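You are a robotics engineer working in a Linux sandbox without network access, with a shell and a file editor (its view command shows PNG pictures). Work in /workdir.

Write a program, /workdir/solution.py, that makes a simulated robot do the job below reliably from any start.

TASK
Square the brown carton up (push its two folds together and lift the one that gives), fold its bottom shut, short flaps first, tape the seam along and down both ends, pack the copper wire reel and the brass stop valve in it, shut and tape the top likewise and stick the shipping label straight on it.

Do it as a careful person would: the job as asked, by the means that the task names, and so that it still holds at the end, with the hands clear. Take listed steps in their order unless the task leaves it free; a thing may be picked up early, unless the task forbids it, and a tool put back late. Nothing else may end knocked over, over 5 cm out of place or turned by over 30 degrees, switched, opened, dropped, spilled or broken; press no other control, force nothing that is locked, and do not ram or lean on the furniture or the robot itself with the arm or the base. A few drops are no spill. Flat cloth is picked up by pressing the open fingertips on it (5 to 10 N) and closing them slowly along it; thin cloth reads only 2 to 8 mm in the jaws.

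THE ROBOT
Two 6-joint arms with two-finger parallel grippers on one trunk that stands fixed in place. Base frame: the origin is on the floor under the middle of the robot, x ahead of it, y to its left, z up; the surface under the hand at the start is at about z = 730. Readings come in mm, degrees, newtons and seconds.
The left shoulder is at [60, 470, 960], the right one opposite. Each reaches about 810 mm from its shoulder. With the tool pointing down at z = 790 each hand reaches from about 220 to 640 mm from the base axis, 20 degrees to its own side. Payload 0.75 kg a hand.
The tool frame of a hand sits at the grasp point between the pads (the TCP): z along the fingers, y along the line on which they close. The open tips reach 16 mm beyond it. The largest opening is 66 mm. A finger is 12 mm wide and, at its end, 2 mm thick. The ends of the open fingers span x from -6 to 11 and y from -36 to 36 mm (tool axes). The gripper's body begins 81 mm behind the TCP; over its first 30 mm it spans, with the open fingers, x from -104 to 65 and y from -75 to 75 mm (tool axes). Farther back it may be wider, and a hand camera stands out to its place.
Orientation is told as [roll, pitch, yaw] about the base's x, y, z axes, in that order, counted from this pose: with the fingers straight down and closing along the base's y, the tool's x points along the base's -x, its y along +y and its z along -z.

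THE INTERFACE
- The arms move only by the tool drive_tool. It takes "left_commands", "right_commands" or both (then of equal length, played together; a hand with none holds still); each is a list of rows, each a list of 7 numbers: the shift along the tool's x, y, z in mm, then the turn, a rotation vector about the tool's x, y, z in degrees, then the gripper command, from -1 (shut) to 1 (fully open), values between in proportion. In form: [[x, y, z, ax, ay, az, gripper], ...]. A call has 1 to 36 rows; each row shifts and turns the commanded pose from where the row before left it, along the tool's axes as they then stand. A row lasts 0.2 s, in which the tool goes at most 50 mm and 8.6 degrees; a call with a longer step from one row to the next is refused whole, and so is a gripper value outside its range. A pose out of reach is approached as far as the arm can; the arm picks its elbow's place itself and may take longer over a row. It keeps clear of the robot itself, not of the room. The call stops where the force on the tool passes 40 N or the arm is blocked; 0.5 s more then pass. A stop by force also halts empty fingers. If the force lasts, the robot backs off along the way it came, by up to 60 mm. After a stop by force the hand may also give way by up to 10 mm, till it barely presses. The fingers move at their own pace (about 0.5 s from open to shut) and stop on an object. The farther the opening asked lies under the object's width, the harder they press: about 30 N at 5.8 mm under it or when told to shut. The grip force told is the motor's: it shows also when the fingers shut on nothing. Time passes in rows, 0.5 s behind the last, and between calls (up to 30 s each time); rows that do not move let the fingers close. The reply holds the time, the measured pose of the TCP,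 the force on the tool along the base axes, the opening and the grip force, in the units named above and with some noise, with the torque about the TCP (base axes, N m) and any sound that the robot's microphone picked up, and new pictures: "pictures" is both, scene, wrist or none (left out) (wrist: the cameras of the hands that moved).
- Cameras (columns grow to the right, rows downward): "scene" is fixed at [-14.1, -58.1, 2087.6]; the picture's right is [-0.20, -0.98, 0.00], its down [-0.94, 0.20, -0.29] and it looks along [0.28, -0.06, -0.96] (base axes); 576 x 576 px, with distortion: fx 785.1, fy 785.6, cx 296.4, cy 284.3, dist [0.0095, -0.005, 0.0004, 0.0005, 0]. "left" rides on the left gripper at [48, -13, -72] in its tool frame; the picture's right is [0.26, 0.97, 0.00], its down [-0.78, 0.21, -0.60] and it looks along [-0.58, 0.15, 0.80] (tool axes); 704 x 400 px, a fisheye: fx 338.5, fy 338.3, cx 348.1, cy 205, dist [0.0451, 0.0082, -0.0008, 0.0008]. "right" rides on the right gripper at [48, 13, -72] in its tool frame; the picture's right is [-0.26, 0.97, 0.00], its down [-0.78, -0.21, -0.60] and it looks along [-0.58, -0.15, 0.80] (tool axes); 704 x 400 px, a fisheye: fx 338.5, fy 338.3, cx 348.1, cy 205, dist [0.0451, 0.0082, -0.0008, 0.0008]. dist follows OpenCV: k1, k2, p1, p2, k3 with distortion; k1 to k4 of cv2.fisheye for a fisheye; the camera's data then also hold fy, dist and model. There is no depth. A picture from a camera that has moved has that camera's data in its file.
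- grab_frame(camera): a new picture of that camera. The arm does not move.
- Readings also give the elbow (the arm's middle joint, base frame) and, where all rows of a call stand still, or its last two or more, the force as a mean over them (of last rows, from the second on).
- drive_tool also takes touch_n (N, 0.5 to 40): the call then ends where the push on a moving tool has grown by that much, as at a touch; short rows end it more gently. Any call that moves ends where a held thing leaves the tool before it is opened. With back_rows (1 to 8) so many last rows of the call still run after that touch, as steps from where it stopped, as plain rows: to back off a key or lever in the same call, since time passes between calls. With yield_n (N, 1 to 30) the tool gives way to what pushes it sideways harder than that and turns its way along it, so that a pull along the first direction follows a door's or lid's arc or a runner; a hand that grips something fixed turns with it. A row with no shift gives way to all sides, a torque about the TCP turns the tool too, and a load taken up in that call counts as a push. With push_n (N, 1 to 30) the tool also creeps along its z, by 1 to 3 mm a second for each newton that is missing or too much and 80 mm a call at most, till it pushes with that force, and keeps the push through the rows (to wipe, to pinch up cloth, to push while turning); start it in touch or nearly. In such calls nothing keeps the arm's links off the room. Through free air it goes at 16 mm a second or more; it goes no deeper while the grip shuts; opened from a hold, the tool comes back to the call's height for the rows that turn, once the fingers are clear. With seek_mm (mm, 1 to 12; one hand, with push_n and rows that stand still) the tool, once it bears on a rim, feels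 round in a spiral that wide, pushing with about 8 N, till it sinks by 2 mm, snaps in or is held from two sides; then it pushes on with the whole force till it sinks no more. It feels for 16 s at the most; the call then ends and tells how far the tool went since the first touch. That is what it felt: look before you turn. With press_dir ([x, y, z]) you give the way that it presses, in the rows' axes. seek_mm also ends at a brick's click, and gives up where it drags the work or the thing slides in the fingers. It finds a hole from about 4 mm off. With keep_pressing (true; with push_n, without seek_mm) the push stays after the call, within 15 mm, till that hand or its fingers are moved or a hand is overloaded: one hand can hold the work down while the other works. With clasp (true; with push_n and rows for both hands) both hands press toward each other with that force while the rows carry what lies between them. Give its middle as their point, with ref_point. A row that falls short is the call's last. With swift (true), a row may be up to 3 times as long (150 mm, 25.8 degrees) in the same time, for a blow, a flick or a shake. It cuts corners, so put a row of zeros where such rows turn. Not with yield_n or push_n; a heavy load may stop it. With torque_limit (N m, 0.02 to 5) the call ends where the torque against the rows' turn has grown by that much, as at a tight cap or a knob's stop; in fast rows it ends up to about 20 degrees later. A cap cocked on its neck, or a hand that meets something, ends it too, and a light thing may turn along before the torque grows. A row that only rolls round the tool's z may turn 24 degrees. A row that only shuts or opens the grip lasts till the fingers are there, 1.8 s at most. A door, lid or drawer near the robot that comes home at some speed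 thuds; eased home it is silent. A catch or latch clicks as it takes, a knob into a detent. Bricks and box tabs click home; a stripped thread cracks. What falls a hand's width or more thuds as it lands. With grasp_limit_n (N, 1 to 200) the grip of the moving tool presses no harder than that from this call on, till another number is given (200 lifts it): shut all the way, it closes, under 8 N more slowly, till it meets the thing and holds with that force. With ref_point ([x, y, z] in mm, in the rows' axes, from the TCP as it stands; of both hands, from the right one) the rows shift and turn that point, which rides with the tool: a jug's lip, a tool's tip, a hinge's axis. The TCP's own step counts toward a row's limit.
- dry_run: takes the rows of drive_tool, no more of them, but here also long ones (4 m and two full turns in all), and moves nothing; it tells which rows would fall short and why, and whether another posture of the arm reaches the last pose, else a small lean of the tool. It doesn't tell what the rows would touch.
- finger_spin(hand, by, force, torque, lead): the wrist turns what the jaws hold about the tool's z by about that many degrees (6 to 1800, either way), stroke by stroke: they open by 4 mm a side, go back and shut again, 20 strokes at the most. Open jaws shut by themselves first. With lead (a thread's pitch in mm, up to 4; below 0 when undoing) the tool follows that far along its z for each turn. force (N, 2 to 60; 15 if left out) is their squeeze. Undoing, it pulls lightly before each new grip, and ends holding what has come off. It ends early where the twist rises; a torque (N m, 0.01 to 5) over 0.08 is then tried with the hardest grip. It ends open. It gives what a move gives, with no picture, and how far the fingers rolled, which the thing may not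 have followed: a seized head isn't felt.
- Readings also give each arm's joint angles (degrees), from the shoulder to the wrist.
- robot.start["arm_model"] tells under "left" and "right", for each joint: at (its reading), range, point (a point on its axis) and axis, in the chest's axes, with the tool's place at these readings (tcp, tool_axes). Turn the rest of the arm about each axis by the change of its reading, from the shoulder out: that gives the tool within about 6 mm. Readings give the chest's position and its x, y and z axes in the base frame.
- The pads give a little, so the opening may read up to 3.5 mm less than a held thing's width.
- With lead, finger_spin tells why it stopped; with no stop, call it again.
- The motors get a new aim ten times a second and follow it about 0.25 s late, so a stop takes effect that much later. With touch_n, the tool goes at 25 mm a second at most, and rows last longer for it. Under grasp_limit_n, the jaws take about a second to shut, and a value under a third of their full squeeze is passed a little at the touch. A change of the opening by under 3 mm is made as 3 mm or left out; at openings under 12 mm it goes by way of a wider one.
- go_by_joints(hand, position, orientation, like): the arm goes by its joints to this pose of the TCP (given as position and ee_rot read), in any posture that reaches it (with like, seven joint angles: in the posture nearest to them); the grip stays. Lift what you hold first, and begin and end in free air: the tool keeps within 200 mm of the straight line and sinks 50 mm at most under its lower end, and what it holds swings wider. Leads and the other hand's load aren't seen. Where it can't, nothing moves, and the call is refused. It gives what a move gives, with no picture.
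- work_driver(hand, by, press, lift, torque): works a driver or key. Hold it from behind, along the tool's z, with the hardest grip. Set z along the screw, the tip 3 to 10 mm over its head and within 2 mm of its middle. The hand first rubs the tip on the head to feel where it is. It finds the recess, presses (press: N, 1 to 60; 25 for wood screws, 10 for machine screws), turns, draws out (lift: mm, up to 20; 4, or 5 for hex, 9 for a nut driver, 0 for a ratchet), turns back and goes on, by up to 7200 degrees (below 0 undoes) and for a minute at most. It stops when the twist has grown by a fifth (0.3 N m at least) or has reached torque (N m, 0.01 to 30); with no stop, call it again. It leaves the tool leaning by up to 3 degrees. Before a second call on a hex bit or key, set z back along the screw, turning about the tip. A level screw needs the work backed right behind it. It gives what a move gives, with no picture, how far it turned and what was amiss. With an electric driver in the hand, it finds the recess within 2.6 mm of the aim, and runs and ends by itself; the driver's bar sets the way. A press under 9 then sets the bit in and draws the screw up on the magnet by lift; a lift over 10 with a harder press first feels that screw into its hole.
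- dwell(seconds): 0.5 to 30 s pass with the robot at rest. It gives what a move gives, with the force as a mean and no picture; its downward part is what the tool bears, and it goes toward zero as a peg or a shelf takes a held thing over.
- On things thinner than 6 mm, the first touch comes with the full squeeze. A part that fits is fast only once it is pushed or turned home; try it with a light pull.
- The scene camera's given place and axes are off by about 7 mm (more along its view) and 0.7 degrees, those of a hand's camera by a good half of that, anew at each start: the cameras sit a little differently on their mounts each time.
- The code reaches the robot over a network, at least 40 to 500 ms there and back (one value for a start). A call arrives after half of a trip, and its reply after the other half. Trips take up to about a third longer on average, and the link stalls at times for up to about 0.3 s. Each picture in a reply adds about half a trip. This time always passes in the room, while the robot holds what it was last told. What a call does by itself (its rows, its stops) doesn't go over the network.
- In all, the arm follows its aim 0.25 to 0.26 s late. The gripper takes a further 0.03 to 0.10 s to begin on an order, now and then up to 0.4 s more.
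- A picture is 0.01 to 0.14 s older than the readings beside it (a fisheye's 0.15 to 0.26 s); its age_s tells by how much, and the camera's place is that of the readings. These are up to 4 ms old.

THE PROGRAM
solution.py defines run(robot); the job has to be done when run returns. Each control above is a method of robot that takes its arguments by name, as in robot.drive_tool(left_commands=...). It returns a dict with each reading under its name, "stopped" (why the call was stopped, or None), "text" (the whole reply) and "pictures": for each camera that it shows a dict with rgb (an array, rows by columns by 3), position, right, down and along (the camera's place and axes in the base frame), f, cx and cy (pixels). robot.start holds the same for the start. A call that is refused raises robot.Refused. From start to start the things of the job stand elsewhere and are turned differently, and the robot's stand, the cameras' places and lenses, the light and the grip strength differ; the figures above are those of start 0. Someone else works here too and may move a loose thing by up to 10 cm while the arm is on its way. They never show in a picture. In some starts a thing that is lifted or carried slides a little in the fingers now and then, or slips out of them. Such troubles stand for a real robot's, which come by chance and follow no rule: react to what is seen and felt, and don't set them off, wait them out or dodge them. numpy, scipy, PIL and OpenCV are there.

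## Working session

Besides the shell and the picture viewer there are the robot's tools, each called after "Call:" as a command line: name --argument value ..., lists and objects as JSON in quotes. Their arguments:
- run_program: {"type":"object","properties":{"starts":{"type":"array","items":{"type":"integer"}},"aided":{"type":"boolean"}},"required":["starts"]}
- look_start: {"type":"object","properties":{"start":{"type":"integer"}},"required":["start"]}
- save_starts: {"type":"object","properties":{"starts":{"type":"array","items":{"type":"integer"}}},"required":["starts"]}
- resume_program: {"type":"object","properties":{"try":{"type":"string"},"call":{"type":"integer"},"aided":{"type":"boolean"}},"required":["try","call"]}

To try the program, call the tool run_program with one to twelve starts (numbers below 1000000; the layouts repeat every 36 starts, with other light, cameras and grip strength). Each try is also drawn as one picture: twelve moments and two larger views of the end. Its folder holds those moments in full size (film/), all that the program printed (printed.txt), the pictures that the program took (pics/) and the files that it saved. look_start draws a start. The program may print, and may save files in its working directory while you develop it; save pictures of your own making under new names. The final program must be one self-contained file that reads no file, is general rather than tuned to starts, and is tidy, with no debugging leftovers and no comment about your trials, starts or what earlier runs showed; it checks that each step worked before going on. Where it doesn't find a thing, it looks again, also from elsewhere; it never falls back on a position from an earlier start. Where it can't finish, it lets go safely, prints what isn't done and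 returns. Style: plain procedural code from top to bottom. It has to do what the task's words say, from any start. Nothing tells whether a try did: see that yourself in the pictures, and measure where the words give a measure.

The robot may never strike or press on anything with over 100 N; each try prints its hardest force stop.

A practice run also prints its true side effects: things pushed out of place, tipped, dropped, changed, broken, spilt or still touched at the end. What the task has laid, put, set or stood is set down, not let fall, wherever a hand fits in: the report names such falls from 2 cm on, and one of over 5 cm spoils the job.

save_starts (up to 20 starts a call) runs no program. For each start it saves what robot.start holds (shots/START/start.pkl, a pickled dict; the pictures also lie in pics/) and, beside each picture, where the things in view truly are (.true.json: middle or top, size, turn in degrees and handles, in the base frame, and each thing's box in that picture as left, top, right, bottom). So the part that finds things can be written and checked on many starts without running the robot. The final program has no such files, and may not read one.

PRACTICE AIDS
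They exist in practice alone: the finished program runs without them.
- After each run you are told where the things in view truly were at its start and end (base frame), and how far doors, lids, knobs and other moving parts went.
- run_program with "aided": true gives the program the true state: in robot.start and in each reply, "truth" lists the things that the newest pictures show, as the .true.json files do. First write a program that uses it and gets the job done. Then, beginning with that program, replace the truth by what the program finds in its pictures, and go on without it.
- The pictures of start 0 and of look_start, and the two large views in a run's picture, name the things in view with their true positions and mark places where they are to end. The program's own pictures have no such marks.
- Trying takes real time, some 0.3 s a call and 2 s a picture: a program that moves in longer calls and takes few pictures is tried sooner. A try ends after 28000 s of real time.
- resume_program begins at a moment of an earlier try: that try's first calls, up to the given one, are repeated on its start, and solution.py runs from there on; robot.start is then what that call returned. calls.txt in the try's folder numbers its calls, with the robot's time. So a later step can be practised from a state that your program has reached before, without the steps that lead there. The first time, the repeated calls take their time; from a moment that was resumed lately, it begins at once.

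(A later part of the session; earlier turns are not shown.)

Call:
run_program --starts '[110,115,116,119,121,123,124,125,126,130,132,133]'

```text
start 110: the program ran to its end; ended at 1181 s after 391 calls; force stops 0; side effects: none; picture: runs/106_start110/film.png
truly, at the start (base frame, mm): brown carton middle [474.0, -80.0, 732.0], turned -76.0 degrees; copper wire reel middle [370.0, 153.0, 749.0], turned -125.0 degrees; brown carton inside top [430.0, -91.0, 808.0], turned -76.0 degrees; brass stop valve middle [316.0, 252.0, 750.0], turned 173.0 degrees; shipping label middle [505.0, 211.0, 805.0], turned -87.0 degrees; brown carton left bottom flap middle [383.0, -66.0, 738.0], turned to 0.0 degrees (shut 90.0, open 0.0); brown carton front bottom flap middle [387.0, -101.0, 732.0], turned to 0.0 degrees (shut 90.0, open 0.0); brown carton left wall middle [465.0, -46.0, 738.0], turned to 2.0 degrees (shut 90.0, open 0.0); brown carton back bottom flap middle [423.0, -247.0, 741.0], turned to 0.0 degrees (shut 90.0, open 0.0); brown carton back wall middle [509.0, -225.0, 741.0], turned to 178.0 degrees (shut 90.0, open 0.0); brown carton left top flap middle [548.0, -26.0, 738.0], turned to 0.0 degrees (shut 90.0, open 0.0); brown carton front top flap middle [560.0, -59.0, 732.0], turned to 0.0 degrees (shut 90.0, open 0.0); terminal block middle [357.0, 333.0, 748.0], turned -90.0 degrees; brown carton back top flap middle [596.0, -204.0, 741.0], turned to 0.0 degrees (shut 90.0, open 0.0); label feeder middle [531.0, 213.0, 767.0], turned -87.0 degrees; terminal cover middle [481.0, 336.0, 751.0], turned -90.0 degrees
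truly, at the end (base frame, mm): brown carton middle [391.0, -73.0, 782.0], turned 8.0 degrees; shipping label middle [403.0, -123.0, 835.0], turned -82.0 degrees; red tape gun middle [434.0, -466.0, 759.0], turned 11.0 degrees; thumb nut middle [419.0, 430.0, 747.0], turned 90.0 degrees; ball bearing middle [419.0, 485.0, 745.0], turned -90.0 degrees; thumb nut middle [357.0, 430.0, 747.0], turned 90.0 degrees; ball bearing middle [357.0, 485.0, 745.0], turned -90.0 degrees; thumb nut middle [481.0, 430.0, 747.0], turned 90.0 degrees; shaft sleeve middle [481.0, 485.0, 745.0], turned -90.0 degrees; shaft cap middle [419.0, 375.0, 746.0], turned -90.0 degrees; motor parts board middle [450.0, 402.0, 735.0], turned -90.0 degrees; capacitor middle [543.0, 375.0, 766.0], turned -90.0 degrees; terminal block middle [357.0, 333.0, 748.0], turned -90.0 degrees; terminal cover middle [481.0, 336.0, 751.0], turned -90.0 degrees; thumb nut middle [543.0, 430.0, 747.0], turned 90.0 degrees; dust collar middle [543.0, 485.0, 744.0], turned -90.0 degrees
truly, parts that move: brown carton left bottom flap turns from 90 (shut) to 0 (open) degrees: 0 at the start, 0 to 148.7 on the way, 89.7 at the end; brown carton front bottom flap turns from 90 (shut) to 0 (open) degrees: 0 at the start, -1.5 to 90.8 on the way, 90 at the end; brown carton left wall turns from 90 (shut) to 0 (open) degrees: 2 at the start, 2 to 135 on the way, 90 at the end; brown carton back bottom flap turns from 90 (shut) to 0 (open) degrees: 0 at the start, 0 to 91 on the way, 90 at the end; brown carton back wall turns from 90 (shut) to 0 (open) degrees: 178 at the start, 45 to 178 on the way, 90 at the end; brown carton left top flap turns from 90 (shut) to 0 (open) degrees: 0 at the start, 0 to 144.4 on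 the way, 90 at the end; brown carton front top flap turns from 90 (shut) to 0 (open) degrees: 0 at the start, -50.8 to 90.6 on the way, 90.3 at the end; brown carton back top flap turns from 90 (shut) to 0 (open) degrees: 0 at the start, -58.4 to 91.1 on the way, 90.1 at the end
The carton is packed, taped and labelled.

start 115: the program ran to its end; ended at 1101 s after 387 calls; force stops 0; side effects: none; picture: runs/106_start115/film.png
truly, at the start (base frame, mm): brown carton middle [386.0, -125.0, 732.0], turned -81.0 degrees; copper wire reel middle [379.0, 207.0, 749.0], turned -118.0 degrees; brown carton inside top [342.0, -133.0, 808.0], turned -81.0 degrees; brass stop valve middle [290.0, 126.0, 750.0], turned 115.0 degrees; shipping label middle [532.0, 183.0, 805.0], turned -94.0 degrees; terminal block middle [357.0, 333.0, 748.0], turned -90.0 degrees; brown carton left bottom flap middle [296.0, -105.0, 738.0], turned to 0.0 degrees (shut 90.0, open 0.0); brown carton front bottom flap middle [298.0, -140.0, 732.0], turned to 0.0 degrees (shut 90.0, open 0.0); label feeder middle [558.0, 181.0, 767.0], turned -94.0 degrees; terminal cover middle [481.0, 336.0, 751.0], turned -90.0 degrees; brown carton left wall middle [380.0, -91.0, 738.0], turned to 2.0 degrees (shut 90.0, open 0.0); shaft cap middle [419.0, 375.0, 746.0], turned -90.0 degrees; brown carton back bottom flap middle [323.0, -288.0, 741.0], turned to 0.0 degrees (shut 90.0, open 0.0); brown carton back wall middle [411.0, -273.0, 741.0], turned to 178.0 degrees (shut 90.0, open 0.0); speed knob middle [543.0, 320.0, 748.0], turned -90.0 degrees; brown carton left top flap middle [464.0, -77.0, 738.0], turned to 0.0 degrees (shut 90.0, open 0.0)
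truly, at the end (base frame, mm): brown carton middle [386.0, -75.0, 782.0], turned 7.0 degrees; shipping label middle [393.0, -125.0, 835.0], turned -83.0 degrees; thumb nut middle [419.0, 430.0, 747.0], turned 90.0 degrees; ball bearing middle [419.0, 485.0, 745.0], turned -90.0 degrees; thumb nut middle [357.0, 430.0, 747.0], turned 90.0 degrees; ball bearing middle [357.0, 485.0, 745.0], turned -90.0 degrees; thumb nut middle [481.0, 430.0, 747.0], turned 90.0 degrees; shaft sleeve middle [481.0, 485.0, 745.0], turned -90.0 degrees; shaft cap middle [419.0, 375.0, 746.0], turned -90.0 degrees; red tape gun middle [503.0, -478.0, 759.0], turned 11.0 degrees; capacitor middle [543.0, 375.0, 766.0], turned -90.0 degrees; motor parts board middle [450.0, 402.0, 735.0], turned -90.0 degrees; terminal cover middle [481.0, 336.0, 751.0], turned -90.0 degrees; thumb nut middle [543.0, 430.0, 747.0], turned 90.0 degrees; terminal block middle [357.0, 333.0, 748.0], turned -90.0 degrees; dust collar middle [543.0, 485.0, 744.0], turned -90.0 degrees
truly, parts that move: brown carton left bottom flap turns from 90 (shut) to 0 (open) degrees: 0 at the start, 0 to 151.1 on the way, 89.7 at the end; brown carton front bottom flap turns from 90 (shut) to 0 (open) degrees: 0 at the start, -1.5 to 90.6 on the way, 90 at the end; brown carton left wall turns from 90 (shut) to 0 (open) degrees: 2 at the start, 2 to 135 on the way, 90.9 at the end; brown carton back bottom flap turns from 90 (shut) to 0 (open) degrees: 0 at the start, 0 to 90.8 on the way, 90 at the end; brown carton back wall turns from 90 (shut) to 0 (open) degrees: 178 at the start, 45 to 178 on the way, 89.1 at the end; brown carton left top flap turns from 90 (shut) to 0 (open) degrees: 0 at the start, 0 to 147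 on the way, 90.2 at the end; brown carton back top flap turns from 90 (shut) to 0 (open) degrees: 0 at the start, -53.5 to 91 on the way, 90.1 at the end; brown carton front top flap turns from 90 (shut) to 0 (open) degrees: 0 at the start, -49.9 to 90.7 on the way, 90.3 at the end
The carton is packed, taped and labelled.

start 116: the program ran to its end; ended at 1381 s after 459 calls; force stops 0; side effects: none; picture: runs/106_start116/film.png
truly, at the start (base frame, mm): brown carton middle [493.0, -123.0, 732.0], turned -104.0 degrees; copper wire reel middle [417.0, 96.0, 749.0], turned -7.0 degrees; brown carton inside top [450.0, -112.0, 808.0], turned -104.0 degrees; brass stop valve middle [327.0, 80.0, 750.0], turned -10.0 degrees; shipping label middle [544.0, 120.0, 805.0], turned -95.0 degrees; brown carton back bottom flap middle [370.0, -246.0, 741.0], turned to 0.0 degrees (shut 90.0, open 0.0); brown carton back wall middle [456.0, -268.0, 741.0], turned to 178.0 degrees (shut 90.0, open 0.0); label feeder middle [570.0, 118.0, 767.0], turned -95.0 degrees; brown carton front bottom flap middle [407.0, -101.0, 732.0], turned to 0.0 degrees (shut 90.0, open 0.0); terminal block middle [407.0, 283.0, 748.0], turned -90.0 degrees; brown carton left bottom flap middle [419.0, -68.0, 738.0], turned to 0.0 degrees (shut 90.0, open 0.0); brown carton left wall middle [501.0, -89.0, 738.0], turned to 2.0 degrees (shut 90.0, open 0.0); terminal cover middle [531.0, 286.0, 751.0], turned -90.0 degrees; brown carton back top flap middle [542.0, -290.0, 741.0], turned to 0.0 degrees (shut 90.0, open 0.0); shaft cap middle [469.0, 325.0, 746.0], turned -90.0 degrees; speed knob middle [593.0, 270.0, 748.0], turned -90.0 degrees
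truly, at the end (base frame, mm): brown carton middle [386.0, -76.0, 782.0], turned 8.0 degrees; shipping label middle [396.0, -128.0, 835.0], turned -80.0 degrees; ball bearing middle [407.0, 435.0, 745.0], turned -90.0 degrees; ball bearing middle [469.0, 435.0, 745.0], turned -90.0 degrees; thumb nut middle [407.0, 380.0, 747.0], turned 90.0 degrees; thumb nut middle [469.0, 380.0, 747.0], turned 90.0 degrees; red tape gun middle [533.0, -478.0, 759.0], turned -5.0 degrees; shaft sleeve middle [531.0, 435.0, 745.0], turned -90.0 degrees; thumb nut middle [531.0, 380.0, 747.0], turned 90.0 degrees; brown carton back top flap middle [402.0, -191.0, 833.0], turned to 90.4 degrees (shut 90.0, open 0.0); shaft cap middle [469.0, 325.0, 746.0], turned -90.0 degrees; motor foot middle [510.0, 595.0, 786.0], turned -90.0 degrees; motor parts board middle [500.0, 352.0, 735.0], turned -90.0 degrees; terminal block middle [407.0, 283.0, 748.0], turned -90.0 degrees; brown carton back wall middle [408.0, -228.0, 782.0], turned to 89.9 degrees (shut 90.0, open 0.0); dust collar middle [593.0, 435.0, 744.0], turned -90.0 degrees
truly, parts that move: brown carton back bottom flap turns from 90 (shut) to 0 (open) degrees: 0 at the start, 0 to 91 on the way, 90 at the end; brown carton back wall turns from 90 (shut) to 0 (open) degrees: 178 at the start, 45 to 178 on the way, 89.9 at the end; brown carton front bottom flap turns from 90 (shut) to 0 (open) degrees: 0 at the start, -1.5 to 90.7 on the way, 90 at the end; brown carton left bottom flap turns from 90 (shut) to 0 (open) degrees: 0 at the start, 0 to 147.6 on the way, 89.7 at the end; brown carton left wall turns from 90 (shut) to 0 (open) degrees: 2 at the start, 2 to 135 on the way, 90.1 at the end; brown carton back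 top flap turns from 90 (shut) to 0 (open) degrees: 0 at the start, -53.3 to 91.4 on the way, 90.4 at the end; brown carton front top flap turns from 90 (shut) to 0 (open) degrees: 0 at the start, -51.1 to 91.1 on the way, 90.5 at the end; brown carton left top flap turns from 90 (shut) to 0 (open) degrees: 0 at the start, 0 to 148.3 on the way, 93.3 at the end
Trouble: there is no free way for the right hand.
The carton is packed, taped and labelled.

start 119: the program ran to its end; ended at 1605 s after 593 calls; force stops 0; side effects: none; picture: runs/106_start119/film.png
truly, at the start (base frame, mm): brown carton middle [420.0, -80.0, 732.0], turned -90.0 degrees; copper wire reel middle [292.0, 78.0, 749.0], turned 86.0 degrees; brown carton inside top [375.0, -80.0, 808.0], turned -90.0 degrees; brass stop valve middle [477.0, 59.0, 750.0], turned -177.0 degrees; shipping label middle [515.0, 155.0, 805.0], turned -90.0 degrees; brown carton back bottom flap middle [331.0, -230.0, 741.0], turned to 0.0 degrees (shut 90.0, open 0.0); brown carton front bottom flap middle [331.0, -80.0, 732.0], turned to 0.0 degrees (shut 90.0, open 0.0); brown carton left bottom flap middle [335.0, -45.0, 738.0], turned to 0.0 degrees (shut 90.0, open 0.0); brown carton back wall middle [420.0, -230.0, 741.0], turned to 178.0 degrees (shut 90.0, open 0.0); brown carton left wall middle [420.0, -45.0, 738.0], turned to 2.0 degrees (shut 90.0, open 0.0); label feeder middle [541.0, 155.0, 767.0], turned -90.0 degrees; terminal block middle [357.0, 333.0, 748.0], turned -90.0 degrees; brown carton back top flap middle [509.0, -230.0, 741.0], turned to 0.0 degrees (shut 90.0, open 0.0); brown carton front top flap middle [509.0, -80.0, 732.0], turned to 0.0 degrees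 (shut 90.0, open 0.0); brown carton left top flap middle [505.0, -45.0, 738.0], turned to 0.0 degrees (shut 90.0, open 0.0); terminal cover middle [481.0, 336.0, 751.0], turned -90.0 degrees
truly, at the end (base frame, mm): brown carton middle [391.0, -67.0, 782.0], turned 5.0 degrees; copper wire reel middle [292.0, 78.0, 749.0], turned 86.0 degrees; brown carton inside top [397.0, -143.0, 738.0], turned 5.0 degrees; brass stop valve middle [477.0, 59.0, 750.0], turned -177.0 degrees; shipping label middle [515.0, 155.0, 805.0], turned -90.0 degrees; brown carton back top flap middle [407.0, -238.0, 867.0], turned to -28.7 degrees (shut 90.0, open 0.0); thumb nut middle [419.0, 430.0, 747.0], turned 90.0 degrees; red tape gun middle [454.0, -453.0, 759.0], turned 6.0 degrees; ball bearing middle [419.0, 485.0, 745.0], turned -90.0 degrees; thumb nut middle [357.0, 430.0, 747.0], turned 90.0 degrees; ball bearing middle [357.0, 485.0, 745.0], turned -90.0 degrees; thumb nut middle [481.0, 430.0, 747.0], turned 90.0 degrees; shaft sleeve middle [481.0, 485.0, 745.0], turned -90.0 degrees; shaft cap middle [419.0, 375.0, 746.0], turned -90.0 degrees; motor parts board middle [450.0, 402.0, 735.0], turned -90.0 degrees; capacitor middle [543.0, 375.0, 766.0], turned -90.0 degrees
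truly, parts that move: brown carton back bottom flap turns from 90 (shut) to 0 (open) degrees: 0 at the start, 0 to 91 on the way, 90.2 at the end; brown carton front bottom flap turns from 90 (shut) to 0 (open) degrees: 0 at the start, -1.5 to 90.8 on the way, 90.2 at the end; brown carton left bottom flap turns from 90 (shut) to 0 (open) degrees: 0 at the start, 0 to 148.4 on the way, 89.9 at the end; brown carton back wall turns from 90 (shut) to 0 (open) degrees: 178 at the start, 45 to 178 on the way, 90.6 at the end; brown carton left wall turns from 90 (shut) to 0 (open) degrees: 2 at the start, 2 to 135 on the way, 89.4 at the end; brown carton back top flap turns from 90 (shut) to 0 (open) degrees: 0 at the start, -56.4 to 6.1 on the way, -28.7 at the end; brown carton front top flap turns from 90 (shut) to 0 (open) degrees: 0 at the start, -51.2 to 2 on the way, -26 at the end; brown carton left top flap turns from 90 (shut) to 0 (open) degrees: 0 at the start, 0 to 0 on the way, 0 at the end
Trouble: the gun has slid in the jaws.
Trouble: the gun has slid in the jaws.
Trouble: the reel is not where it was.
Trouble: the reel is not where it was.
Trouble: the reel is not where it was.
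Trouble: the reel is not where it was.
Trouble: the reel is not where it was.
Trouble: the reel is not where it was.
Not done: pack the reel and the valve; fold the top's short flaps; shut and tape the top; take the label; stick the label on.

start 121: the program ran to its end; ended at 1165 s after 369 calls; force stops 0; side effects: none; picture: runs/106_start121/film.png
truly, at the start (base frame, mm): brown carton middle [408.0, -43.0, 732.0], turned -94.0 degrees; copper wire reel middle [331.0, 189.0, 749.0], turned -27.0 degrees; brown carton inside top [363.0, -40.0, 808.0], turned -94.0 degrees; brass stop valve middle [443.0, 182.0, 750.0], turned -67.0 degrees; shipping label middle [548.0, 258.0, 805.0], turned -122.0 degrees; brown carton left bottom flap middle [326.0, -2.0, 738.0], turned to 0.0 degrees (shut 90.0, open 0.0); brown carton front bottom flap middle [319.0, -37.0, 732.0], turned to 0.0 degrees (shut 90.0, open 0.0); brown carton left wall middle [410.0, -8.0, 738.0], turned to 2.0 degrees (shut 90.0, open 0.0); brown carton back bottom flap middle [308.0, -186.0, 741.0], turned to 0.0 degrees (shut 90.0, open 0.0); brown carton back wall middle [396.0, -193.0, 741.0], turned to 178.0 degrees (shut 90.0, open 0.0); brown carton left top flap middle [495.0, -15.0, 738.0], turned to 0.0 degrees (shut 90.0, open 0.0); brown carton front top flap middle [496.0, -50.0, 732.0], turned to 0.0 degrees (shut 90.0, open 0.0); label feeder middle [570.0, 245.0, 767.0], turned -122.0 degrees; terminal block middle [407.0, 383.0, 748.0], turned -90.0 degrees; brown carton back top flap middle [485.0, -200.0, 741.0], turned to 0.0 degrees (shut 90.0, open 0.0); terminal cover middle [531.0, 386.0, 751.0], turned -90.0 degrees
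truly, at the end (base frame, mm): brown carton middle [384.0, -73.0, 782.0], turned 7.0 degrees; shipping label middle [395.0, -123.0, 835.0], turned -82.0 degrees; thumb nut middle [407.0, 480.0, 747.0], turned 90.0 degrees; thumb nut middle [469.0, 480.0, 747.0], turned 90.0 degrees; terminal block middle [407.0, 383.0, 748.0], turned -90.0 degrees; shaft cap middle [469.0, 425.0, 746.0], turned -90.0 degrees; thumb nut middle [531.0, 480.0, 747.0], turned 90.0 degrees; motor parts board middle [500.0, 452.0, 735.0], turned -90.0 degrees; terminal cover middle [531.0, 386.0, 751.0], turned -90.0 degrees; brown carton back top flap middle [397.0, -188.0, 833.0], turned to 90.3 degrees (shut 90.0, open 0.0); red tape gun middle [554.0, -431.0, 759.0], turned 12.0 degrees; capacitor middle [593.0, 425.0, 766.0], turned -90.0 degrees; backing plate middle [395.0, -631.0, 749.0], turned -90.0 degrees; brown carton back wall middle [402.0, -226.0, 782.0], turned to 89.6 degrees (shut 90.0, open 0.0); thumb nut middle [593.0, 480.0, 747.0], turned 90.0 degrees; speed knob middle [593.0, 370.0, 748.0], turned -90.0 degrees
truly, parts that move: brown carton left bottom flap turns from 90 (shut) to 0 (open) degrees: 0 at the start, 0 to 151.1 on the way, 89.7 at the end; brown carton front bottom flap turns from 90 (shut) to 0 (open) degrees: 0 at the start, -1.5 to 90.9 on the way, 90 at the end; brown carton left wall turns from 90 (shut) to 0 (open) degrees: 2 at the start, 2 to 135 on the way, 90.4 at the end; brown carton back bottom flap turns from 90 (shut) to 0 (open) degrees: 0 at the start, 0 to 91.1 on the way, 90 at the end; brown carton back wall turns from 90 (shut) to 0 (open) degrees: 178 at the start, 45 to 178 on the way, 89.6 at the end; brown carton left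 top flap turns from 90 (shut) to 0 (open) degrees: 0 at the start, 0 to 146.3 on the way, 92.1 at the end; brown carton front top flap turns from 90 (shut) to 0 (open) degrees: 0 at the start, -51.1 to 90.9 on the way, 90.5 at the end; brown carton back top flap turns from 90 (shut) to 0 (open) degrees: 0 at the start, -53.1 to 91.2 on the way, 90.3 at the end
The carton is packed, taped and labelled.

start 123: the program ran to its end; ended at 1442 s after 503 calls; force stops 0; side effects: none; picture: runs/106_start123/film.png
truly, at the start (base frame, mm): brown carton middle [496.0, -60.0, 732.0], turned -90.0 degrees; copper wire reel middle [297.0, 229.0, 749.0], turned 164.0 degrees; brown carton inside top [451.0, -60.0, 808.0], turned -90.0 degrees; brass stop valve middle [330.0, 86.0, 750.0], turned -7.0 degrees; shipping label middle [555.0, 148.0, 805.0], turned -78.0 degrees; brown carton front bottom flap middle [407.0, -60.0, 732.0], turned to 0.0 degrees (shut 90.0, open 0.0); brown carton back bottom flap middle [407.0, -210.0, 741.0], turned to 0.0 degrees (shut 90.0, open 0.0); brown carton left bottom flap middle [411.0, -25.0, 738.0], turned to 0.0 degrees (shut 90.0, open 0.0); brown carton back wall middle [495.0, -210.0, 741.0], turned to 178.0 degrees (shut 90.0, open 0.0); brown carton left wall middle [496.0, -25.0, 738.0], turned to 2.0 degrees (shut 90.0, open 0.0); terminal block middle [357.0, 333.0, 748.0], turned -90.0 degrees; terminal cover middle [481.0, 336.0, 751.0], turned -90.0 degrees; label feeder middle [580.0, 154.0, 767.0], turned -78.0 degrees; shaft cap middle [419.0, 375.0, 746.0], turned -90.0 degrees; speed knob middle [543.0, 320.0, 748.0], turned -90.0 degrees; capacitor middle [543.0, 375.0, 766.0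], turned -90.0 degrees
truly, at the end (base frame, mm): brown carton middle [415.0, -35.0, 782.0], turned 0.0 degrees; shipping label middle [418.0, -83.0, 835.0], turned -92.0 degrees; thumb nut middle [419.0, 430.0, 747.0], turned 90.0 degrees; thumb nut middle [357.0, 430.0, 747.0], turned 90.0 degrees; ball bearing middle [419.0, 485.0, 745.0], turned -90.0 degrees; ball bearing middle [357.0, 485.0, 745.0], turned -90.0 degrees; thumb nut middle [481.0, 430.0, 747.0], turned 90.0 degrees; shaft sleeve middle [481.0, 485.0, 745.0], turned -90.0 degrees; shaft cap middle [419.0, 375.0, 746.0], turned -90.0 degrees; red tape gun middle [517.0, -485.0, 759.0], turned -6.0 degrees; motor parts board middle [450.0, 402.0, 735.0], turned -90.0 degrees; capacitor middle [543.0, 375.0, 766.0], turned -90.0 degrees; terminal block middle [357.0, 333.0, 748.0], turned -90.0 degrees; terminal cover middle [481.0, 336.0, 751.0], turned -90.0 degrees; thumb nut middle [543.0, 430.0, 747.0], turned 90.0 degrees; dust collar middle [543.0, 485.0, 744.0], turned -90.0 degrees
truly, parts that move: brown carton front bottom flap turns from 90 (shut) to 0 (open) degrees: 0 at the start, -1.5 to 90.8 on the way, 90 at the end; brown carton back bottom flap turns from 90 (shut) to 0 (open) degrees: 0 at the start, 0 to 90.9 on the way, 90 at the end; brown carton left bottom flap turns from 90 (shut) to 0 (open) degrees: 0 at the start, 0 to 147.6 on the way, 89.7 at the end; brown carton back wall turns from 90 (shut) to 0 (open) degrees: 178 at the start, 45 to 178 on the way, 90 at the end; brown carton left wall turns from 90 (shut) to 0 (open) degrees: 2 at the start, 2 to 135 on the way, 90 at the end; brown carton back top flap turns from 90 (shut) to 0 (open) degrees: 0 at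 the start, -55 to 91.3 on the way, 90 at the end; brown carton front top flap turns from 90 (shut) to 0 (open) degrees: 0 at the start, -49 to 91.2 on the way, 90.3 at the end; brown carton left top flap turns from 90 (shut) to 0 (open) degrees: 0 at the start, 0 to 143.2 on the way, 90 at the end
Trouble: a move was cut short (stopped in row 29 (right hand): the held thing left the tool; the commanded pose is now the measured one).
Trouble: the right hand cannot reach [ 494. -376.  828.].
The carton is packed, taped and labelled.

start 124: the program ran to its end; ended at 1262 s after 407 calls; force stops 0; side effects: none; picture: runs/106_start124/film.png
truly, at the start (base frame, mm): brown carton middle [456.0, -146.0, 732.0], turned -78.0 degrees; copper wire reel middle [377.0, 70.0, 749.0], turned 142.0 degrees; brown carton inside top [412.0, -155.0, 808.0], turned -78.0 degrees; brass stop valve middle [282.0, 25.0, 750.0], turned 178.0 degrees; shipping label middle [510.0, 87.0, 805.0], turned -62.0 degrees; brown carton front bottom flap middle [369.0, -165.0, 732.0], turned to 0.0 degrees (shut 90.0, open 0.0); brown carton left bottom flap middle [365.0, -129.0, 738.0], turned to 0.0 degrees (shut 90.0, open 0.0); brown carton back bottom flap middle [400.0, -311.0, 741.0], turned to 0.0 degrees (shut 90.0, open 0.0); brown carton left wall middle [449.0, -112.0, 738.0], turned to 2.0 degrees (shut 90.0, open 0.0); label feeder middle [533.0, 99.0, 767.0], turned -62.0 degrees; brown carton back wall middle [487.0, -293.0, 741.0], turned to 178.0 degrees (shut 90.0, open 0.0); terminal block middle [357.0, 283.0, 748.0], turned -90.0 degrees; brown carton left top flap middle [532.0, -94.0, 738.0], turned to 0.0 degrees (shut 90.0, open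 0.0); brown carton front top flap middle [543.0, -128.0, 732.0], turned to 0.0 degrees (shut 90.0, open 0.0); brown carton back top flap middle [573.0, -275.0, 741.0], turned to 0.0 degrees (shut 90.0, open 0.0); terminal cover middle [481.0, 286.0, 751.0], turned -90.0 degrees
truly, at the end (base frame, mm): brown carton middle [388.0, -65.0, 782.0], turned 6.0 degrees; shipping label middle [394.0, -114.0, 835.0], turned -84.0 degrees; red tape gun middle [455.0, -496.0, 759.0], turned 13.0 degrees; ball bearing middle [419.0, 435.0, 745.0], turned -90.0 degrees; ball bearing middle [357.0, 435.0, 745.0], turned -90.0 degrees; thumb nut middle [419.0, 380.0, 747.0], turned 90.0 degrees; thumb nut middle [357.0, 380.0, 747.0], turned 90.0 degrees; shaft sleeve middle [481.0, 435.0, 745.0], turned -90.0 degrees; thumb nut middle [481.0, 380.0, 747.0], turned 90.0 degrees; shaft cap middle [419.0, 325.0, 746.0], turned -90.0 degrees; motor foot middle [460.0, 595.0, 786.0], turned -90.0 degrees; dust collar middle [543.0, 435.0, 744.0], turned -90.0 degrees; motor parts board middle [450.0, 352.0, 735.0], turned -90.0 degrees; thumb nut middle [543.0, 380.0, 747.0], turned 90.0 degrees; capacitor middle [543.0, 325.0, 766.0], turned -90.0 degrees; brown carton back top flap middle [396.0, -180.0, 833.0], turned to 90.0 degrees (shut 90.0, open 0.0)
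truly, parts that move: brown carton front bottom flap turns from 90 (shut) to 0 (open) degrees: 0 at the start, -1.5 to 90.5 on the way, 90 at the end; brown carton left bottom flap turns from 90 (shut) to 0 (open) degrees: 0 at the start, 0 to 147.5 on the way, 89.7 at the end; brown carton back bottom flap turns from 90 (shut) to 0 (open) degrees: 0 at the start, 0 to 90.7 on the way, 90 at the end; brown carton left wall turns from 90 (shut) to 0 (open) degrees: 2 at the start, 2 to 135 on the way, 91.2 at the end; brown carton back wall turns from 90 (shut) to 0 (open) degrees: 178 at the start, 45 to 178 on the way, 88.8 at the end; brown carton left top flap turns from 90 (shut) to 0 (open) degrees: 0 at the start, 0 to 144.9 on the way, 90 at the end; brown carton front top flap turns from 90 (shut) to 0 (open) degrees: 0 at the start, -49.9 to 90.4 on the way, 90.3 at the end; brown carton back top flap turns from 90 (shut) to 0 (open) degrees: 0 at the start, -54.9 to 90.6 on the way, 90 at the end
The carton is packed, taped and labelled.

start 125: the program ran to its end; ended at 1141 s after 361 calls; force stops 0; side effects: none; picture: runs/106_start125/film.png
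truly, at the start (base frame, mm): copper wire reel middle [327.0, 241.0, 749.0], turned -43.0 degrees; brown carton inside top [425.0, -80.0, 808.0], turned -90.0 degrees; brass stop valve middle [321.0, 79.0, 750.0], turned 32.0 degrees; shipping label middle [565.0, 155.0, 805.0], turned -90.0 degrees; brown carton left bottom flap middle [385.0, -45.0, 738.0], turned to 0.0 degrees (shut 90.0, open 0.0); brown carton front bottom flap middle [381.0, -80.0, 732.0], turned to 0.0 degrees (shut 90.0, open 0.0); brown carton back bottom flap middle [381.0, -230.0, 741.0], turned to 0.0 degrees (shut 90.0, open 0.0); brown carton left wall middle [470.0, -45.0, 738.0], turned to 2.0 degrees (shut 90.0, open 0.0); brown carton back wall middle [470.0, -230.0, 741.0], turned to 178.0 degrees (shut 90.0, open 0.0); terminal block middle [407.0, 333.0, 748.0], turned -90.0 degrees; brown carton left top flap middle [555.0, -45.0, 738.0], turned to 0.0 degrees (shut 90.0, open 0.0); brown carton front top flap middle [559.0, -80.0, 732.0], turned to 0.0 degrees (shut 90.0, open 0.0); label feeder middle [591.0, 155.0, 767.0], turned -90.0 degrees; brown carton back top flap middle [559.0, -230.0, 741.0], turned to 0.0 degrees (shut 90.0, open 0.0); shaft cap middle [469.0, 375.0, 746.0], turned -90.0 degrees; terminal cover middle [531.0, 336.0, 751.0], turned -90.0 degrees
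truly, at the end (base frame, mm): brown carton middle [383.0, -68.0, 782.0], turned 8.0 degrees; shipping label middle [393.0, -117.0, 835.0], turned -83.0 degrees; thumb nut middle [407.0, 430.0, 747.0], turned 90.0 degrees; ball bearing middle [407.0, 485.0, 745.0], turned -90.0 degrees; thumb nut middle [469.0, 430.0, 747.0], turned 90.0 degrees; ball bearing middle [469.0, 485.0, 745.0], turned -90.0 degrees; red tape gun middle [501.0, -457.0, 759.0], turned 5.0 degrees; shaft cap middle [469.0, 375.0, 746.0], turned -90.0 degrees; thumb nut middle [531.0, 430.0, 747.0], turned 90.0 degrees; shaft sleeve middle [531.0, 485.0, 745.0], turned -90.0 degrees; terminal block middle [407.0, 333.0, 748.0], turned -90.0 degrees; motor parts board middle [500.0, 402.0, 735.0], turned -90.0 degrees; terminal cover middle [531.0, 336.0, 751.0], turned -90.0 degrees; brown carton back top flap middle [395.0, -183.0, 833.0], turned to 90.1 degrees (shut 90.0, open 0.0); capacitor middle [593.0, 375.0, 766.0], turned -90.0 degrees; thumb nut middle [593.0, 430.0, 747.0], turned 90.0 degrees
truly, parts that move: brown carton left bottom flap turns from 90 (shut) to 0 (open) degrees: 0 at the start, 0 to 149.9 on the way, 89.7 at the end; brown carton front bottom flap turns from 90 (shut) to 0 (open) degrees: 0 at the start, -1.5 to 90.5 on the way, 90 at the end; brown carton back bottom flap turns from 90 (shut) to 0 (open) degrees: 0 at the start, 0 to 90.7 on the way, 90 at the end; brown carton left wall turns from 90 (shut) to 0 (open) degrees: 2 at the start, 2 to 135 on the way, 91.3 at the end; brown carton back wall turns from 90 (shut) to 0 (open) degrees: 178 at the start, 45 to 178 on the way, 88.7 at the end; brown carton left top flap turns from 90 (shut) to 0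 (open) degrees: 0 at the start, 0 to 147.8 on the way, 90.3 at the end; brown carton front top flap turns from 90 (shut) to 0 (open) degrees: 0 at the start, -51.1 to 90.4 on the way, 90.3 at the end; brown carton back top flap turns from 90 (shut) to 0 (open) degrees: 0 at the start, -54.8 to 90.8 on the way, 90.1 at the end
The carton is packed, taped and labelled.

start 126: the program ran to its end; ended at 1195 s after 393 calls; force stops 0; side effects: none; picture: runs/106_start126/film.png
truly, at the start (base frame, mm): brown carton middle [419.0, -86.0, 732.0], turned -117.0 degrees; copper wire reel middle [368.0, 197.0, 749.0], turned -160.0 degrees; brown carton inside top [379.0, -66.0, 808.0], turned -117.0 degrees; brass stop valve middle [273.0, 56.0, 750.0], turned -86.0 degrees; shipping label middle [513.0, 153.0, 805.0], turned -75.0 degrees; label feeder middle [539.0, 159.0, 767.0], turned -75.0 degrees; terminal block middle [357.0, 333.0, 748.0], turned -90.0 degrees; terminal cover middle [481.0, 336.0, 751.0], turned -90.0 degrees; brown carton back bottom flap middle [272.0, -180.0, 741.0], turned to 0.0 degrees (shut 90.0, open 0.0); brown carton front bottom flap middle [340.0, -46.0, 732.0], turned to 0.0 degrees (shut 90.0, open 0.0); brown carton left bottom flap middle [359.0, -16.0, 738.0], turned to 0.0 degrees (shut 90.0, open 0.0); brown carton back wall middle [352.0, -220.0, 741.0], turned to 178.0 degrees (shut 90.0, open 0.0); shaft cap middle [419.0, 375.0, 746.0], turned -90.0 degrees; brown carton left wall middle [435.0, -54.0, 738.0], turned to 2.0 degrees (shut 90.0, open 0.0); speed knob middle [543.0, 320.0, 748.0], turned -90.0 degrees; capacitor middle [543.0, 375.0, 766.0], turned -90.0 degrees
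truly, at the end (base frame, mm): brown carton middle [385.0, -68.0, 782.0], turned 8.0 degrees; shipping label middle [395.0, -117.0, 835.0], turned -82.0 degrees; thumb nut middle [419.0, 430.0, 747.0], turned 90.0 degrees; thumb nut middle [357.0, 430.0, 747.0], turned 90.0 degrees; ball bearing middle [419.0, 485.0, 745.0], turned -90.0 degrees; ball bearing middle [357.0, 485.0, 745.0], turned -90.0 degrees; thumb nut middle [481.0, 430.0, 747.0], turned 90.0 degrees; shaft sleeve middle [481.0, 485.0, 745.0], turned -90.0 degrees; shaft cap middle [419.0, 375.0, 746.0], turned -90.0 degrees; motor parts board middle [450.0, 402.0, 735.0], turned -90.0 degrees; capacitor middle [543.0, 375.0, 766.0], turned -90.0 degrees; terminal block middle [357.0, 333.0, 748.0], turned -90.0 degrees; terminal cover middle [481.0, 336.0, 751.0], turned -90.0 degrees; thumb nut middle [543.0, 430.0, 747.0], turned 90.0 degrees; dust collar middle [543.0, 485.0, 744.0], turned -90.0 degrees; red tape gun middle [563.0, -484.0, 759.0], turned -9.0 degrees
truly, parts that move: brown carton back bottom flap turns from 90 (shut) to 0 (open) degrees: 0 at the start, 0 to 90.6 on the way, 90 at the end; brown carton front bottom flap turns from 90 (shut) to 0 (open) degrees: 0 at the start, -1.5 to 90.4 on the way, 90 at the end; brown carton left bottom flap turns from 90 (shut) to 0 (open) degrees: 0 at the start, 0 to 151.2 on the way, 89.7 at the end; brown carton back wall turns from 90 (shut) to 0 (open) degrees: 178 at the start, 45 to 178 on the way, 88.4 at the end; brown carton left wall turns from 90 (shut) to 0 (open) degrees: 2 at the start, 2 to 135 on the way, 91.6 at the end; brown carton back top flap turns from 90 (shut) to 0 (open) degrees: 0 at the start, -55 to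 90.7 on the way, 90.1 at the end; brown carton front top flap turns from 90 (shut) to 0 (open) degrees: 0 at the start, -52.7 to 90.4 on the way, 90.3 at the end; brown carton left top flap turns from 90 (shut) to 0 (open) degrees: 0 at the start, 0 to 147.5 on the way, 90.2 at the end
The carton is packed, taped and labelled.

start 130: the program ran to its end; ended at 1127 s after 417 calls; force stops 0; side effects: carton bobbin was dropped, not set down; copper wire reel was let fall 19 cm into its place; picture: runs/106_start130/film.png
truly, at the start (base frame, mm): brown carton middle [396.0, -64.0, 732.0], turned -78.0 degrees; copper wire reel middle [315.0, 284.0, 749.0], turned -141.0 degrees; brown carton inside top [352.0, -73.0, 808.0], turned -78.0 degrees; brass stop valve middle [343.0, 160.0, 750.0], turned -111.0 degrees; shipping label middle [483.0, 259.0, 805.0], turned -100.0 degrees; label feeder middle [508.0, 254.0, 767.0], turned -100.0 degrees; brown carton left bottom flap middle [305.0, -48.0, 738.0], turned to 0.0 degrees (shut 90.0, open 0.0); brown carton front bottom flap middle [309.0, -83.0, 732.0], turned to 0.0 degrees (shut 90.0, open 0.0); brown carton left wall middle [388.0, -30.0, 738.0], turned to 2.0 degrees (shut 90.0, open 0.0); terminal cover middle [481.0, 386.0, 751.0], turned -90.0 degrees; terminal block middle [357.0, 383.0, 748.0], turned -90.0 degrees; shaft cap middle [419.0, 425.0, 746.0], turned -90.0 degrees; speed knob middle [543.0, 370.0, 748.0], turned -90.0 degrees; capacitor middle [543.0, 425.0, 766.0], turned -90.0 degrees; brown carton back bottom flap middle [340.0, -229.0, 741.0], turned to 0.0 degrees (shut 90.0, open 0.0); brown carton left top flap middle [471.0, -12.0, 738.0], turned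 to 0.0 degrees (shut 90.0, open 0.0)
truly, at the end (base frame, mm): brown carton middle [383.0, -73.0, 782.0], turned 9.0 degrees; shipping label middle [393.0, -124.0, 835.0], turned -82.0 degrees; thumb nut middle [419.0, 480.0, 747.0], turned 90.0 degrees; thumb nut middle [357.0, 480.0, 747.0], turned 90.0 degrees; shaft cap middle [419.0, 425.0, 746.0], turned -90.0 degrees; thumb nut middle [481.0, 480.0, 747.0], turned 90.0 degrees; ball bearing middle [357.0, 535.0, 745.0], turned -90.0 degrees; red tape gun middle [489.0, -407.0, 759.0], turned -6.0 degrees; terminal block middle [357.0, 383.0, 748.0], turned -90.0 degrees; terminal cover middle [481.0, 386.0, 751.0], turned -90.0 degrees; capacitor middle [543.0, 425.0, 766.0], turned -90.0 degrees; motor parts board middle [450.0, 452.0, 735.0], turned -90.0 degrees; thumb nut middle [543.0, 480.0, 747.0], turned 90.0 degrees; brown carton back top flap middle [398.0, -188.0, 833.0], turned to 90.2 degrees (shut 90.0, open 0.0); dust collar middle [543.0, 535.0, 744.0], turned -90.0 degrees; speed knob middle [543.0, 370.0, 748.0], turned -90.0 degrees
truly, parts that move: brown carton left bottom flap turns from 90 (shut) to 0 (open) degrees: 0 at the start, 0 to 152.3 on the way, 89.8 at the end; brown carton front bottom flap turns from 90 (shut) to 0 (open) degrees: 0 at the start, -1.5 to 90.5 on the way, 90 at the end; brown carton left wall turns from 90 (shut) to 0 (open) degrees: 2 at the start, 2 to 135 on the way, 91.1 at the end; brown carton back bottom flap turns from 90 (shut) to 0 (open) degrees: 0 at the start, 0 to 90.8 on the way, 90 at the end; brown carton left top flap turns from 90 (shut) to 0 (open) degrees: 0 at the start, 0 to 148.6 on the way, 91.2 at the end; brown carton back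 wall turns from 90 (shut) to 0 (open) degrees: 178 at the start, 45 to 178 on the way, 88.9 at the end; brown carton back top flap turns from 90 (shut) to 0 (open) degrees: 0 at the start, -53.2 to 90.9 on the way, 90.2 at the end; brown carton front top flap turns from 90 (shut) to 0 (open) degrees: 0 at the start, -51.2 to 90.6 on the way, 90.4 at the end
Trouble: a move was cut short (stopped in row 32 (right hand): the held thing left the tool; the commanded pose is now the measured one).
The carton is packed, taped and labelled.

start 132: the program ran to its end; ended at 1048 s after 353 calls; force stops 0; side effects: none; picture: runs/106_start132/film.png
truly, at the start (base frame, mm): brown carton middle [335.0, -224.0, 732.0], turned -94.0 degrees; copper wire reel middle [287.0, 64.0, 749.0], turned -85.0 degrees; brown carton inside top [290.0, -221.0, 808.0], turned -94.0 degrees; brass stop valve middle [366.0, 101.0, 750.0], turned 122.0 degrees; shipping label middle [489.0, 98.0, 805.0], turned -120.0 degrees; brown carton back top flap middle [413.0, -379.0, 741.0], turned to 0.0 degrees (shut 90.0, open 0.0); brown carton back wall middle [325.0, -373.0, 741.0], turned to 178.0 degrees (shut 90.0, open 0.0); brown carton front top flap middle [424.0, -230.0, 732.0], turned to 0.0 degrees (shut 90.0, open 0.0); label feeder middle [511.0, 85.0, 767.0], turned -120.0 degrees; brown carton left top flap middle [422.0, -194.0, 738.0], turned to 0.0 degrees (shut 90.0, open 0.0); brown carton left wall middle [337.0, -189.0, 738.0], turned to 2.0 degrees (shut 90.0, open 0.0); brown carton back bottom flap middle [236.0, -367.0, 741.0], turned to 0.0 degrees (shut 90.0, open 0.0); terminal block middle [307.0, 233.0, 748.0], turned -90.0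 degrees; terminal cover middle [431.0, 236.0, 751.0], turned -90.0 degrees; brown carton front bottom flap middle [246.0, -218.0, 732.0], turned to 0.0 degrees (shut 90.0, open 0.0); shaft cap middle [369.0, 275.0, 746.0], turned -90.0 degrees
truly, at the end (base frame, mm): brown carton middle [391.0, -71.0, 782.0], turned 7.0 degrees; shipping label middle [403.0, -119.0, 835.0], turned -81.0 degrees; red tape gun middle [486.0, -551.0, 759.0], turned 6.0 degrees; ball bearing middle [369.0, 385.0, 745.0], turned -90.0 degrees; shaft sleeve middle [431.0, 385.0, 745.0], turned -90.0 degrees; ball bearing middle [307.0, 385.0, 745.0], turned -90.0 degrees; dust collar middle [493.0, 385.0, 744.0], turned -90.0 degrees; thumb nut middle [369.0, 330.0, 747.0], turned 90.0 degrees; thumb nut middle [431.0, 330.0, 747.0], turned 90.0 degrees; thumb nut middle [307.0, 330.0, 747.0], turned 90.0 degrees; thumb nut middle [493.0, 330.0, 747.0], turned 90.0 degrees; brown carton back top flap middle [402.0, -186.0, 833.0], turned to 90.1 degrees (shut 90.0, open 0.0); capacitor middle [493.0, 275.0, 766.0], turned -90.0 degrees; motor parts board middle [400.0, 302.0, 735.0], turned -90.0 degrees; brown carton back wall middle [407.0, -224.0, 782.0], turned to 89.1 degrees (shut 90.0, open 0.0); shaft cap middle [369.0, 275.0, 746.0], turned -90.0 degrees
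truly, parts that move: brown carton back top flap turns from 90 (shut) to 0 (open) degrees: 0 at the start, -56.1 to 90.9 on the way, 90.1 at the end; brown carton back wall turns from 90 (shut) to 0 (open) degrees: 178 at the start, 45 to 178 on the way, 89.1 at the end; brown carton front top flap turns from 90 (shut) to 0 (open) degrees: 0 at the start, -52 to 90.7 on the way, 90.4 at the end; brown carton left top flap turns from 90 (shut) to 0 (open) degrees: 0 at the start, 0 to 148.4 on the way, 91.2 at the end; brown carton left wall turns from 90 (shut) to 0 (open) degrees: 2 at the start, 2 to 135 on the way, 90.9 at the end; brown carton back bottom flap turns from 90 (shut) to 0 (open) degrees: 0 at the start, 0 to 90.8 on the way, 90 at the end; brown carton front bottom flap turns from 90 (shut) to 0 (open) degrees: 0 at the start, -1.5 to 90.6 on the way, 90 at the end; brown carton right top flap turns from 90 (shut) to 0 (open) degrees: -0 at the start, -0 to 149 on the way, 91.9 at the end
The carton is packed, taped and labelled.

start 133: the program ran to its end; ended at 1231 s after 427 calls; force stops 0; side effects: none; picture: runs/106_start133/film.png
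truly, at the start (base frame, mm): copper wire reel middle [310.0, -6.0, 749.0], turned 102.0 degrees; brown carton inside top [460.0, -160.0, 808.0], turned -120.0 degrees; brass stop valve middle [398.0, 141.0, 750.0], turned -133.0 degrees; shipping label middle [564.0, 75.0, 805.0], turned -89.0 degrees; brown carton back bottom flap middle [348.0, -269.0, 741.0], turned to 0.0 degrees (shut 90.0, open 0.0); brown carton back wall middle [425.0, -313.0, 741.0], turned to 178.0 degrees (shut 90.0, open 0.0); brown carton front bottom flap middle [422.0, -138.0, 732.0], turned to 0.0 degrees (shut 90.0, open 0.0); brown carton back top flap middle [502.0, -357.0, 741.0], turned to 0.0 degrees (shut 90.0, open 0.0); brown carton left bottom flap middle [442.0, -110.0, 738.0], turned to 0.0 degrees (shut 90.0, open 0.0); brown carton left wall middle [516.0, -152.0, 738.0], turned to 2.0 degrees (shut 90.0, open 0.0); brown carton front top flap middle [576.0, -226.0, 732.0], turned to 0.0 degrees (shut 90.0, open 0.0); terminal block middle [357.0, 233.0, 748.0], turned -90.0 degrees; brown carton left top flap middle [590.0, -194.0, 738.0], turned to 0.0 degrees (shut 90.0, open 0.0); terminal cover middle [481.0, 236.0, 751.0], turned -90.0 degrees; shaft cap middle [419.0, 275.0, 746.0], turned -90.0 degrees; label feeder middle [590.0, 75.0, 767.0], turned -89.0 degrees
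truly, at the end (base frame, mm): brown carton middle [387.0, -72.0, 782.0], turned 7.0 degrees; shipping label middle [395.0, -122.0, 835.0], turned -83.0 degrees; red tape gun middle [431.0, -576.0, 759.0], turned 10.0 degrees; ball bearing middle [419.0, 385.0, 745.0], turned -90.0 degrees; ball bearing middle [357.0, 385.0, 745.0], turned -90.0 degrees; motor foot middle [460.0, 545.0, 786.0], turned -90.0 degrees; shaft sleeve middle [481.0, 385.0, 745.0], turned -90.0 degrees; thumb nut middle [419.0, 330.0, 747.0], turned 90.0 degrees; thumb nut middle [357.0, 330.0, 747.0], turned 90.0 degrees; thumb nut middle [481.0, 330.0, 747.0], turned 90.0 degrees; dust collar middle [543.0, 385.0, 744.0], turned -90.0 degrees; brown carton back top flap middle [399.0, -186.0, 833.0], turned to 90.3 degrees (shut 90.0, open 0.0); shaft cap middle [419.0, 275.0, 746.0], turned -90.0 degrees; motor parts board middle [450.0, 302.0, 735.0], turned -90.0 degrees; thumb nut middle [543.0, 330.0, 747.0], turned 90.0 degrees; brown carton back wall middle [403.0, -224.0, 782.0], turned to 89.5 degrees (shut 90.0, open 0.0)
truly, parts that move: brown carton back bottom flap turns from 90 (shut) to 0 (open) degrees: 0 at the start, 0 to 91 on the way, 90 at the end; brown carton back wall turns from 90 (shut) to 0 (open) degrees: 178 at the start, 45 to 178 on the way, 89.5 at the end; brown carton front bottom flap turns from 90 (shut) to 0 (open) degrees: 0 at the start, -1.5 to 90.7 on the way, 90 at the end; brown carton back top flap turns from 90 (shut) to 0 (open) degrees: 0 at the start, -55.6 to 91.2 on the way, 90.3 at the end; brown carton left bottom flap turns from 90 (shut) to 0 (open) degrees: 0 at the start, 0 to 152.9 on the way, 89.7 at the end; brown carton left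 wall turns from 90 (shut) to 0 (open) degrees: 2 at the start, 2 to 135 on the way, 90.5 at the end; brown carton front top flap turns from 90 (shut) to 0 (open) degrees: 0 at the start, -49.5 to 90.7 on the way, 90.4 at the end; brown carton left top flap turns from 90 (shut) to 0 (open) degrees: 0 at the start, 0 to 146.4 on the way, 91.7 at the end
The carton is packed, taped and labelled.
```

```bash
cd /workdir; for d in runs/106_*; do echo "## $d: $(tail -1 $d/calls.txt)"; cut -c1-200 $d/printed.txt; done
```

```text
## runs/106_start110: 391 1180.7 s drive_tool
The carton is packed, taped and labelled.
## runs/106_start115: 387 1100.5 s drive_tool
The carton is packed, taped and labelled.
## runs/106_start116: 459 1380.8 s drive_tool
Trouble: there is no free way for the right hand.
The carton is packed, taped and labelled.
## runs/106_start119: 593 1604.7 s drive_tool
Trouble: the gun has slid in the jaws.
Trouble: the gun has slid in the jaws.
Trouble: the reel is not where it was.
Trouble: the reel is not where it was.
Trouble: the reel is not where it was.
Trouble: the reel is not where it was.
Trouble: the reel is not where it was.
Trouble: the reel is not where it was.
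Not done: pack the reel and the valve; fold the top's short flaps; shut and tape the top; take the label; stick the label on.
## runs/106_start121: 369 1164.4 s drive_tool
The carton is packed, taped and labelled.
## runs/106_start123: 503 1442.0 s drive_tool
Trouble: a move was cut short (stopped in row 29 (right hand): the held thing left the tool; the commanded pose is now the measured one).
Trouble: the right hand cannot reach [ 494. -376.  828.].
The carton is packed, taped and labelled.
## runs/106_start124: 407 1261.5 s drive_tool
The carton is packed, taped and labelled.
## runs/106_start125: 361 1141.0 s drive_tool
The carton is packed, taped and labelled.
## runs/106_start126: 393 1194.7 s drive_tool
The carton is packed, taped and labelled.
## runs/106_start130: 417 1127.0 s drive_tool
Trouble: a move was cut short (stopped in row 32 (right hand): the held thing left the tool; the commanded pose is now the measured one).
The carton is packed, taped and labelled.
## runs/106_start132: 353 1047.9 s drive_tool
The carton is packed, taped and labelled.
## runs/106_start133: 427 1230.8 s drive_tool
The carton is packed, taped and labelled.
```

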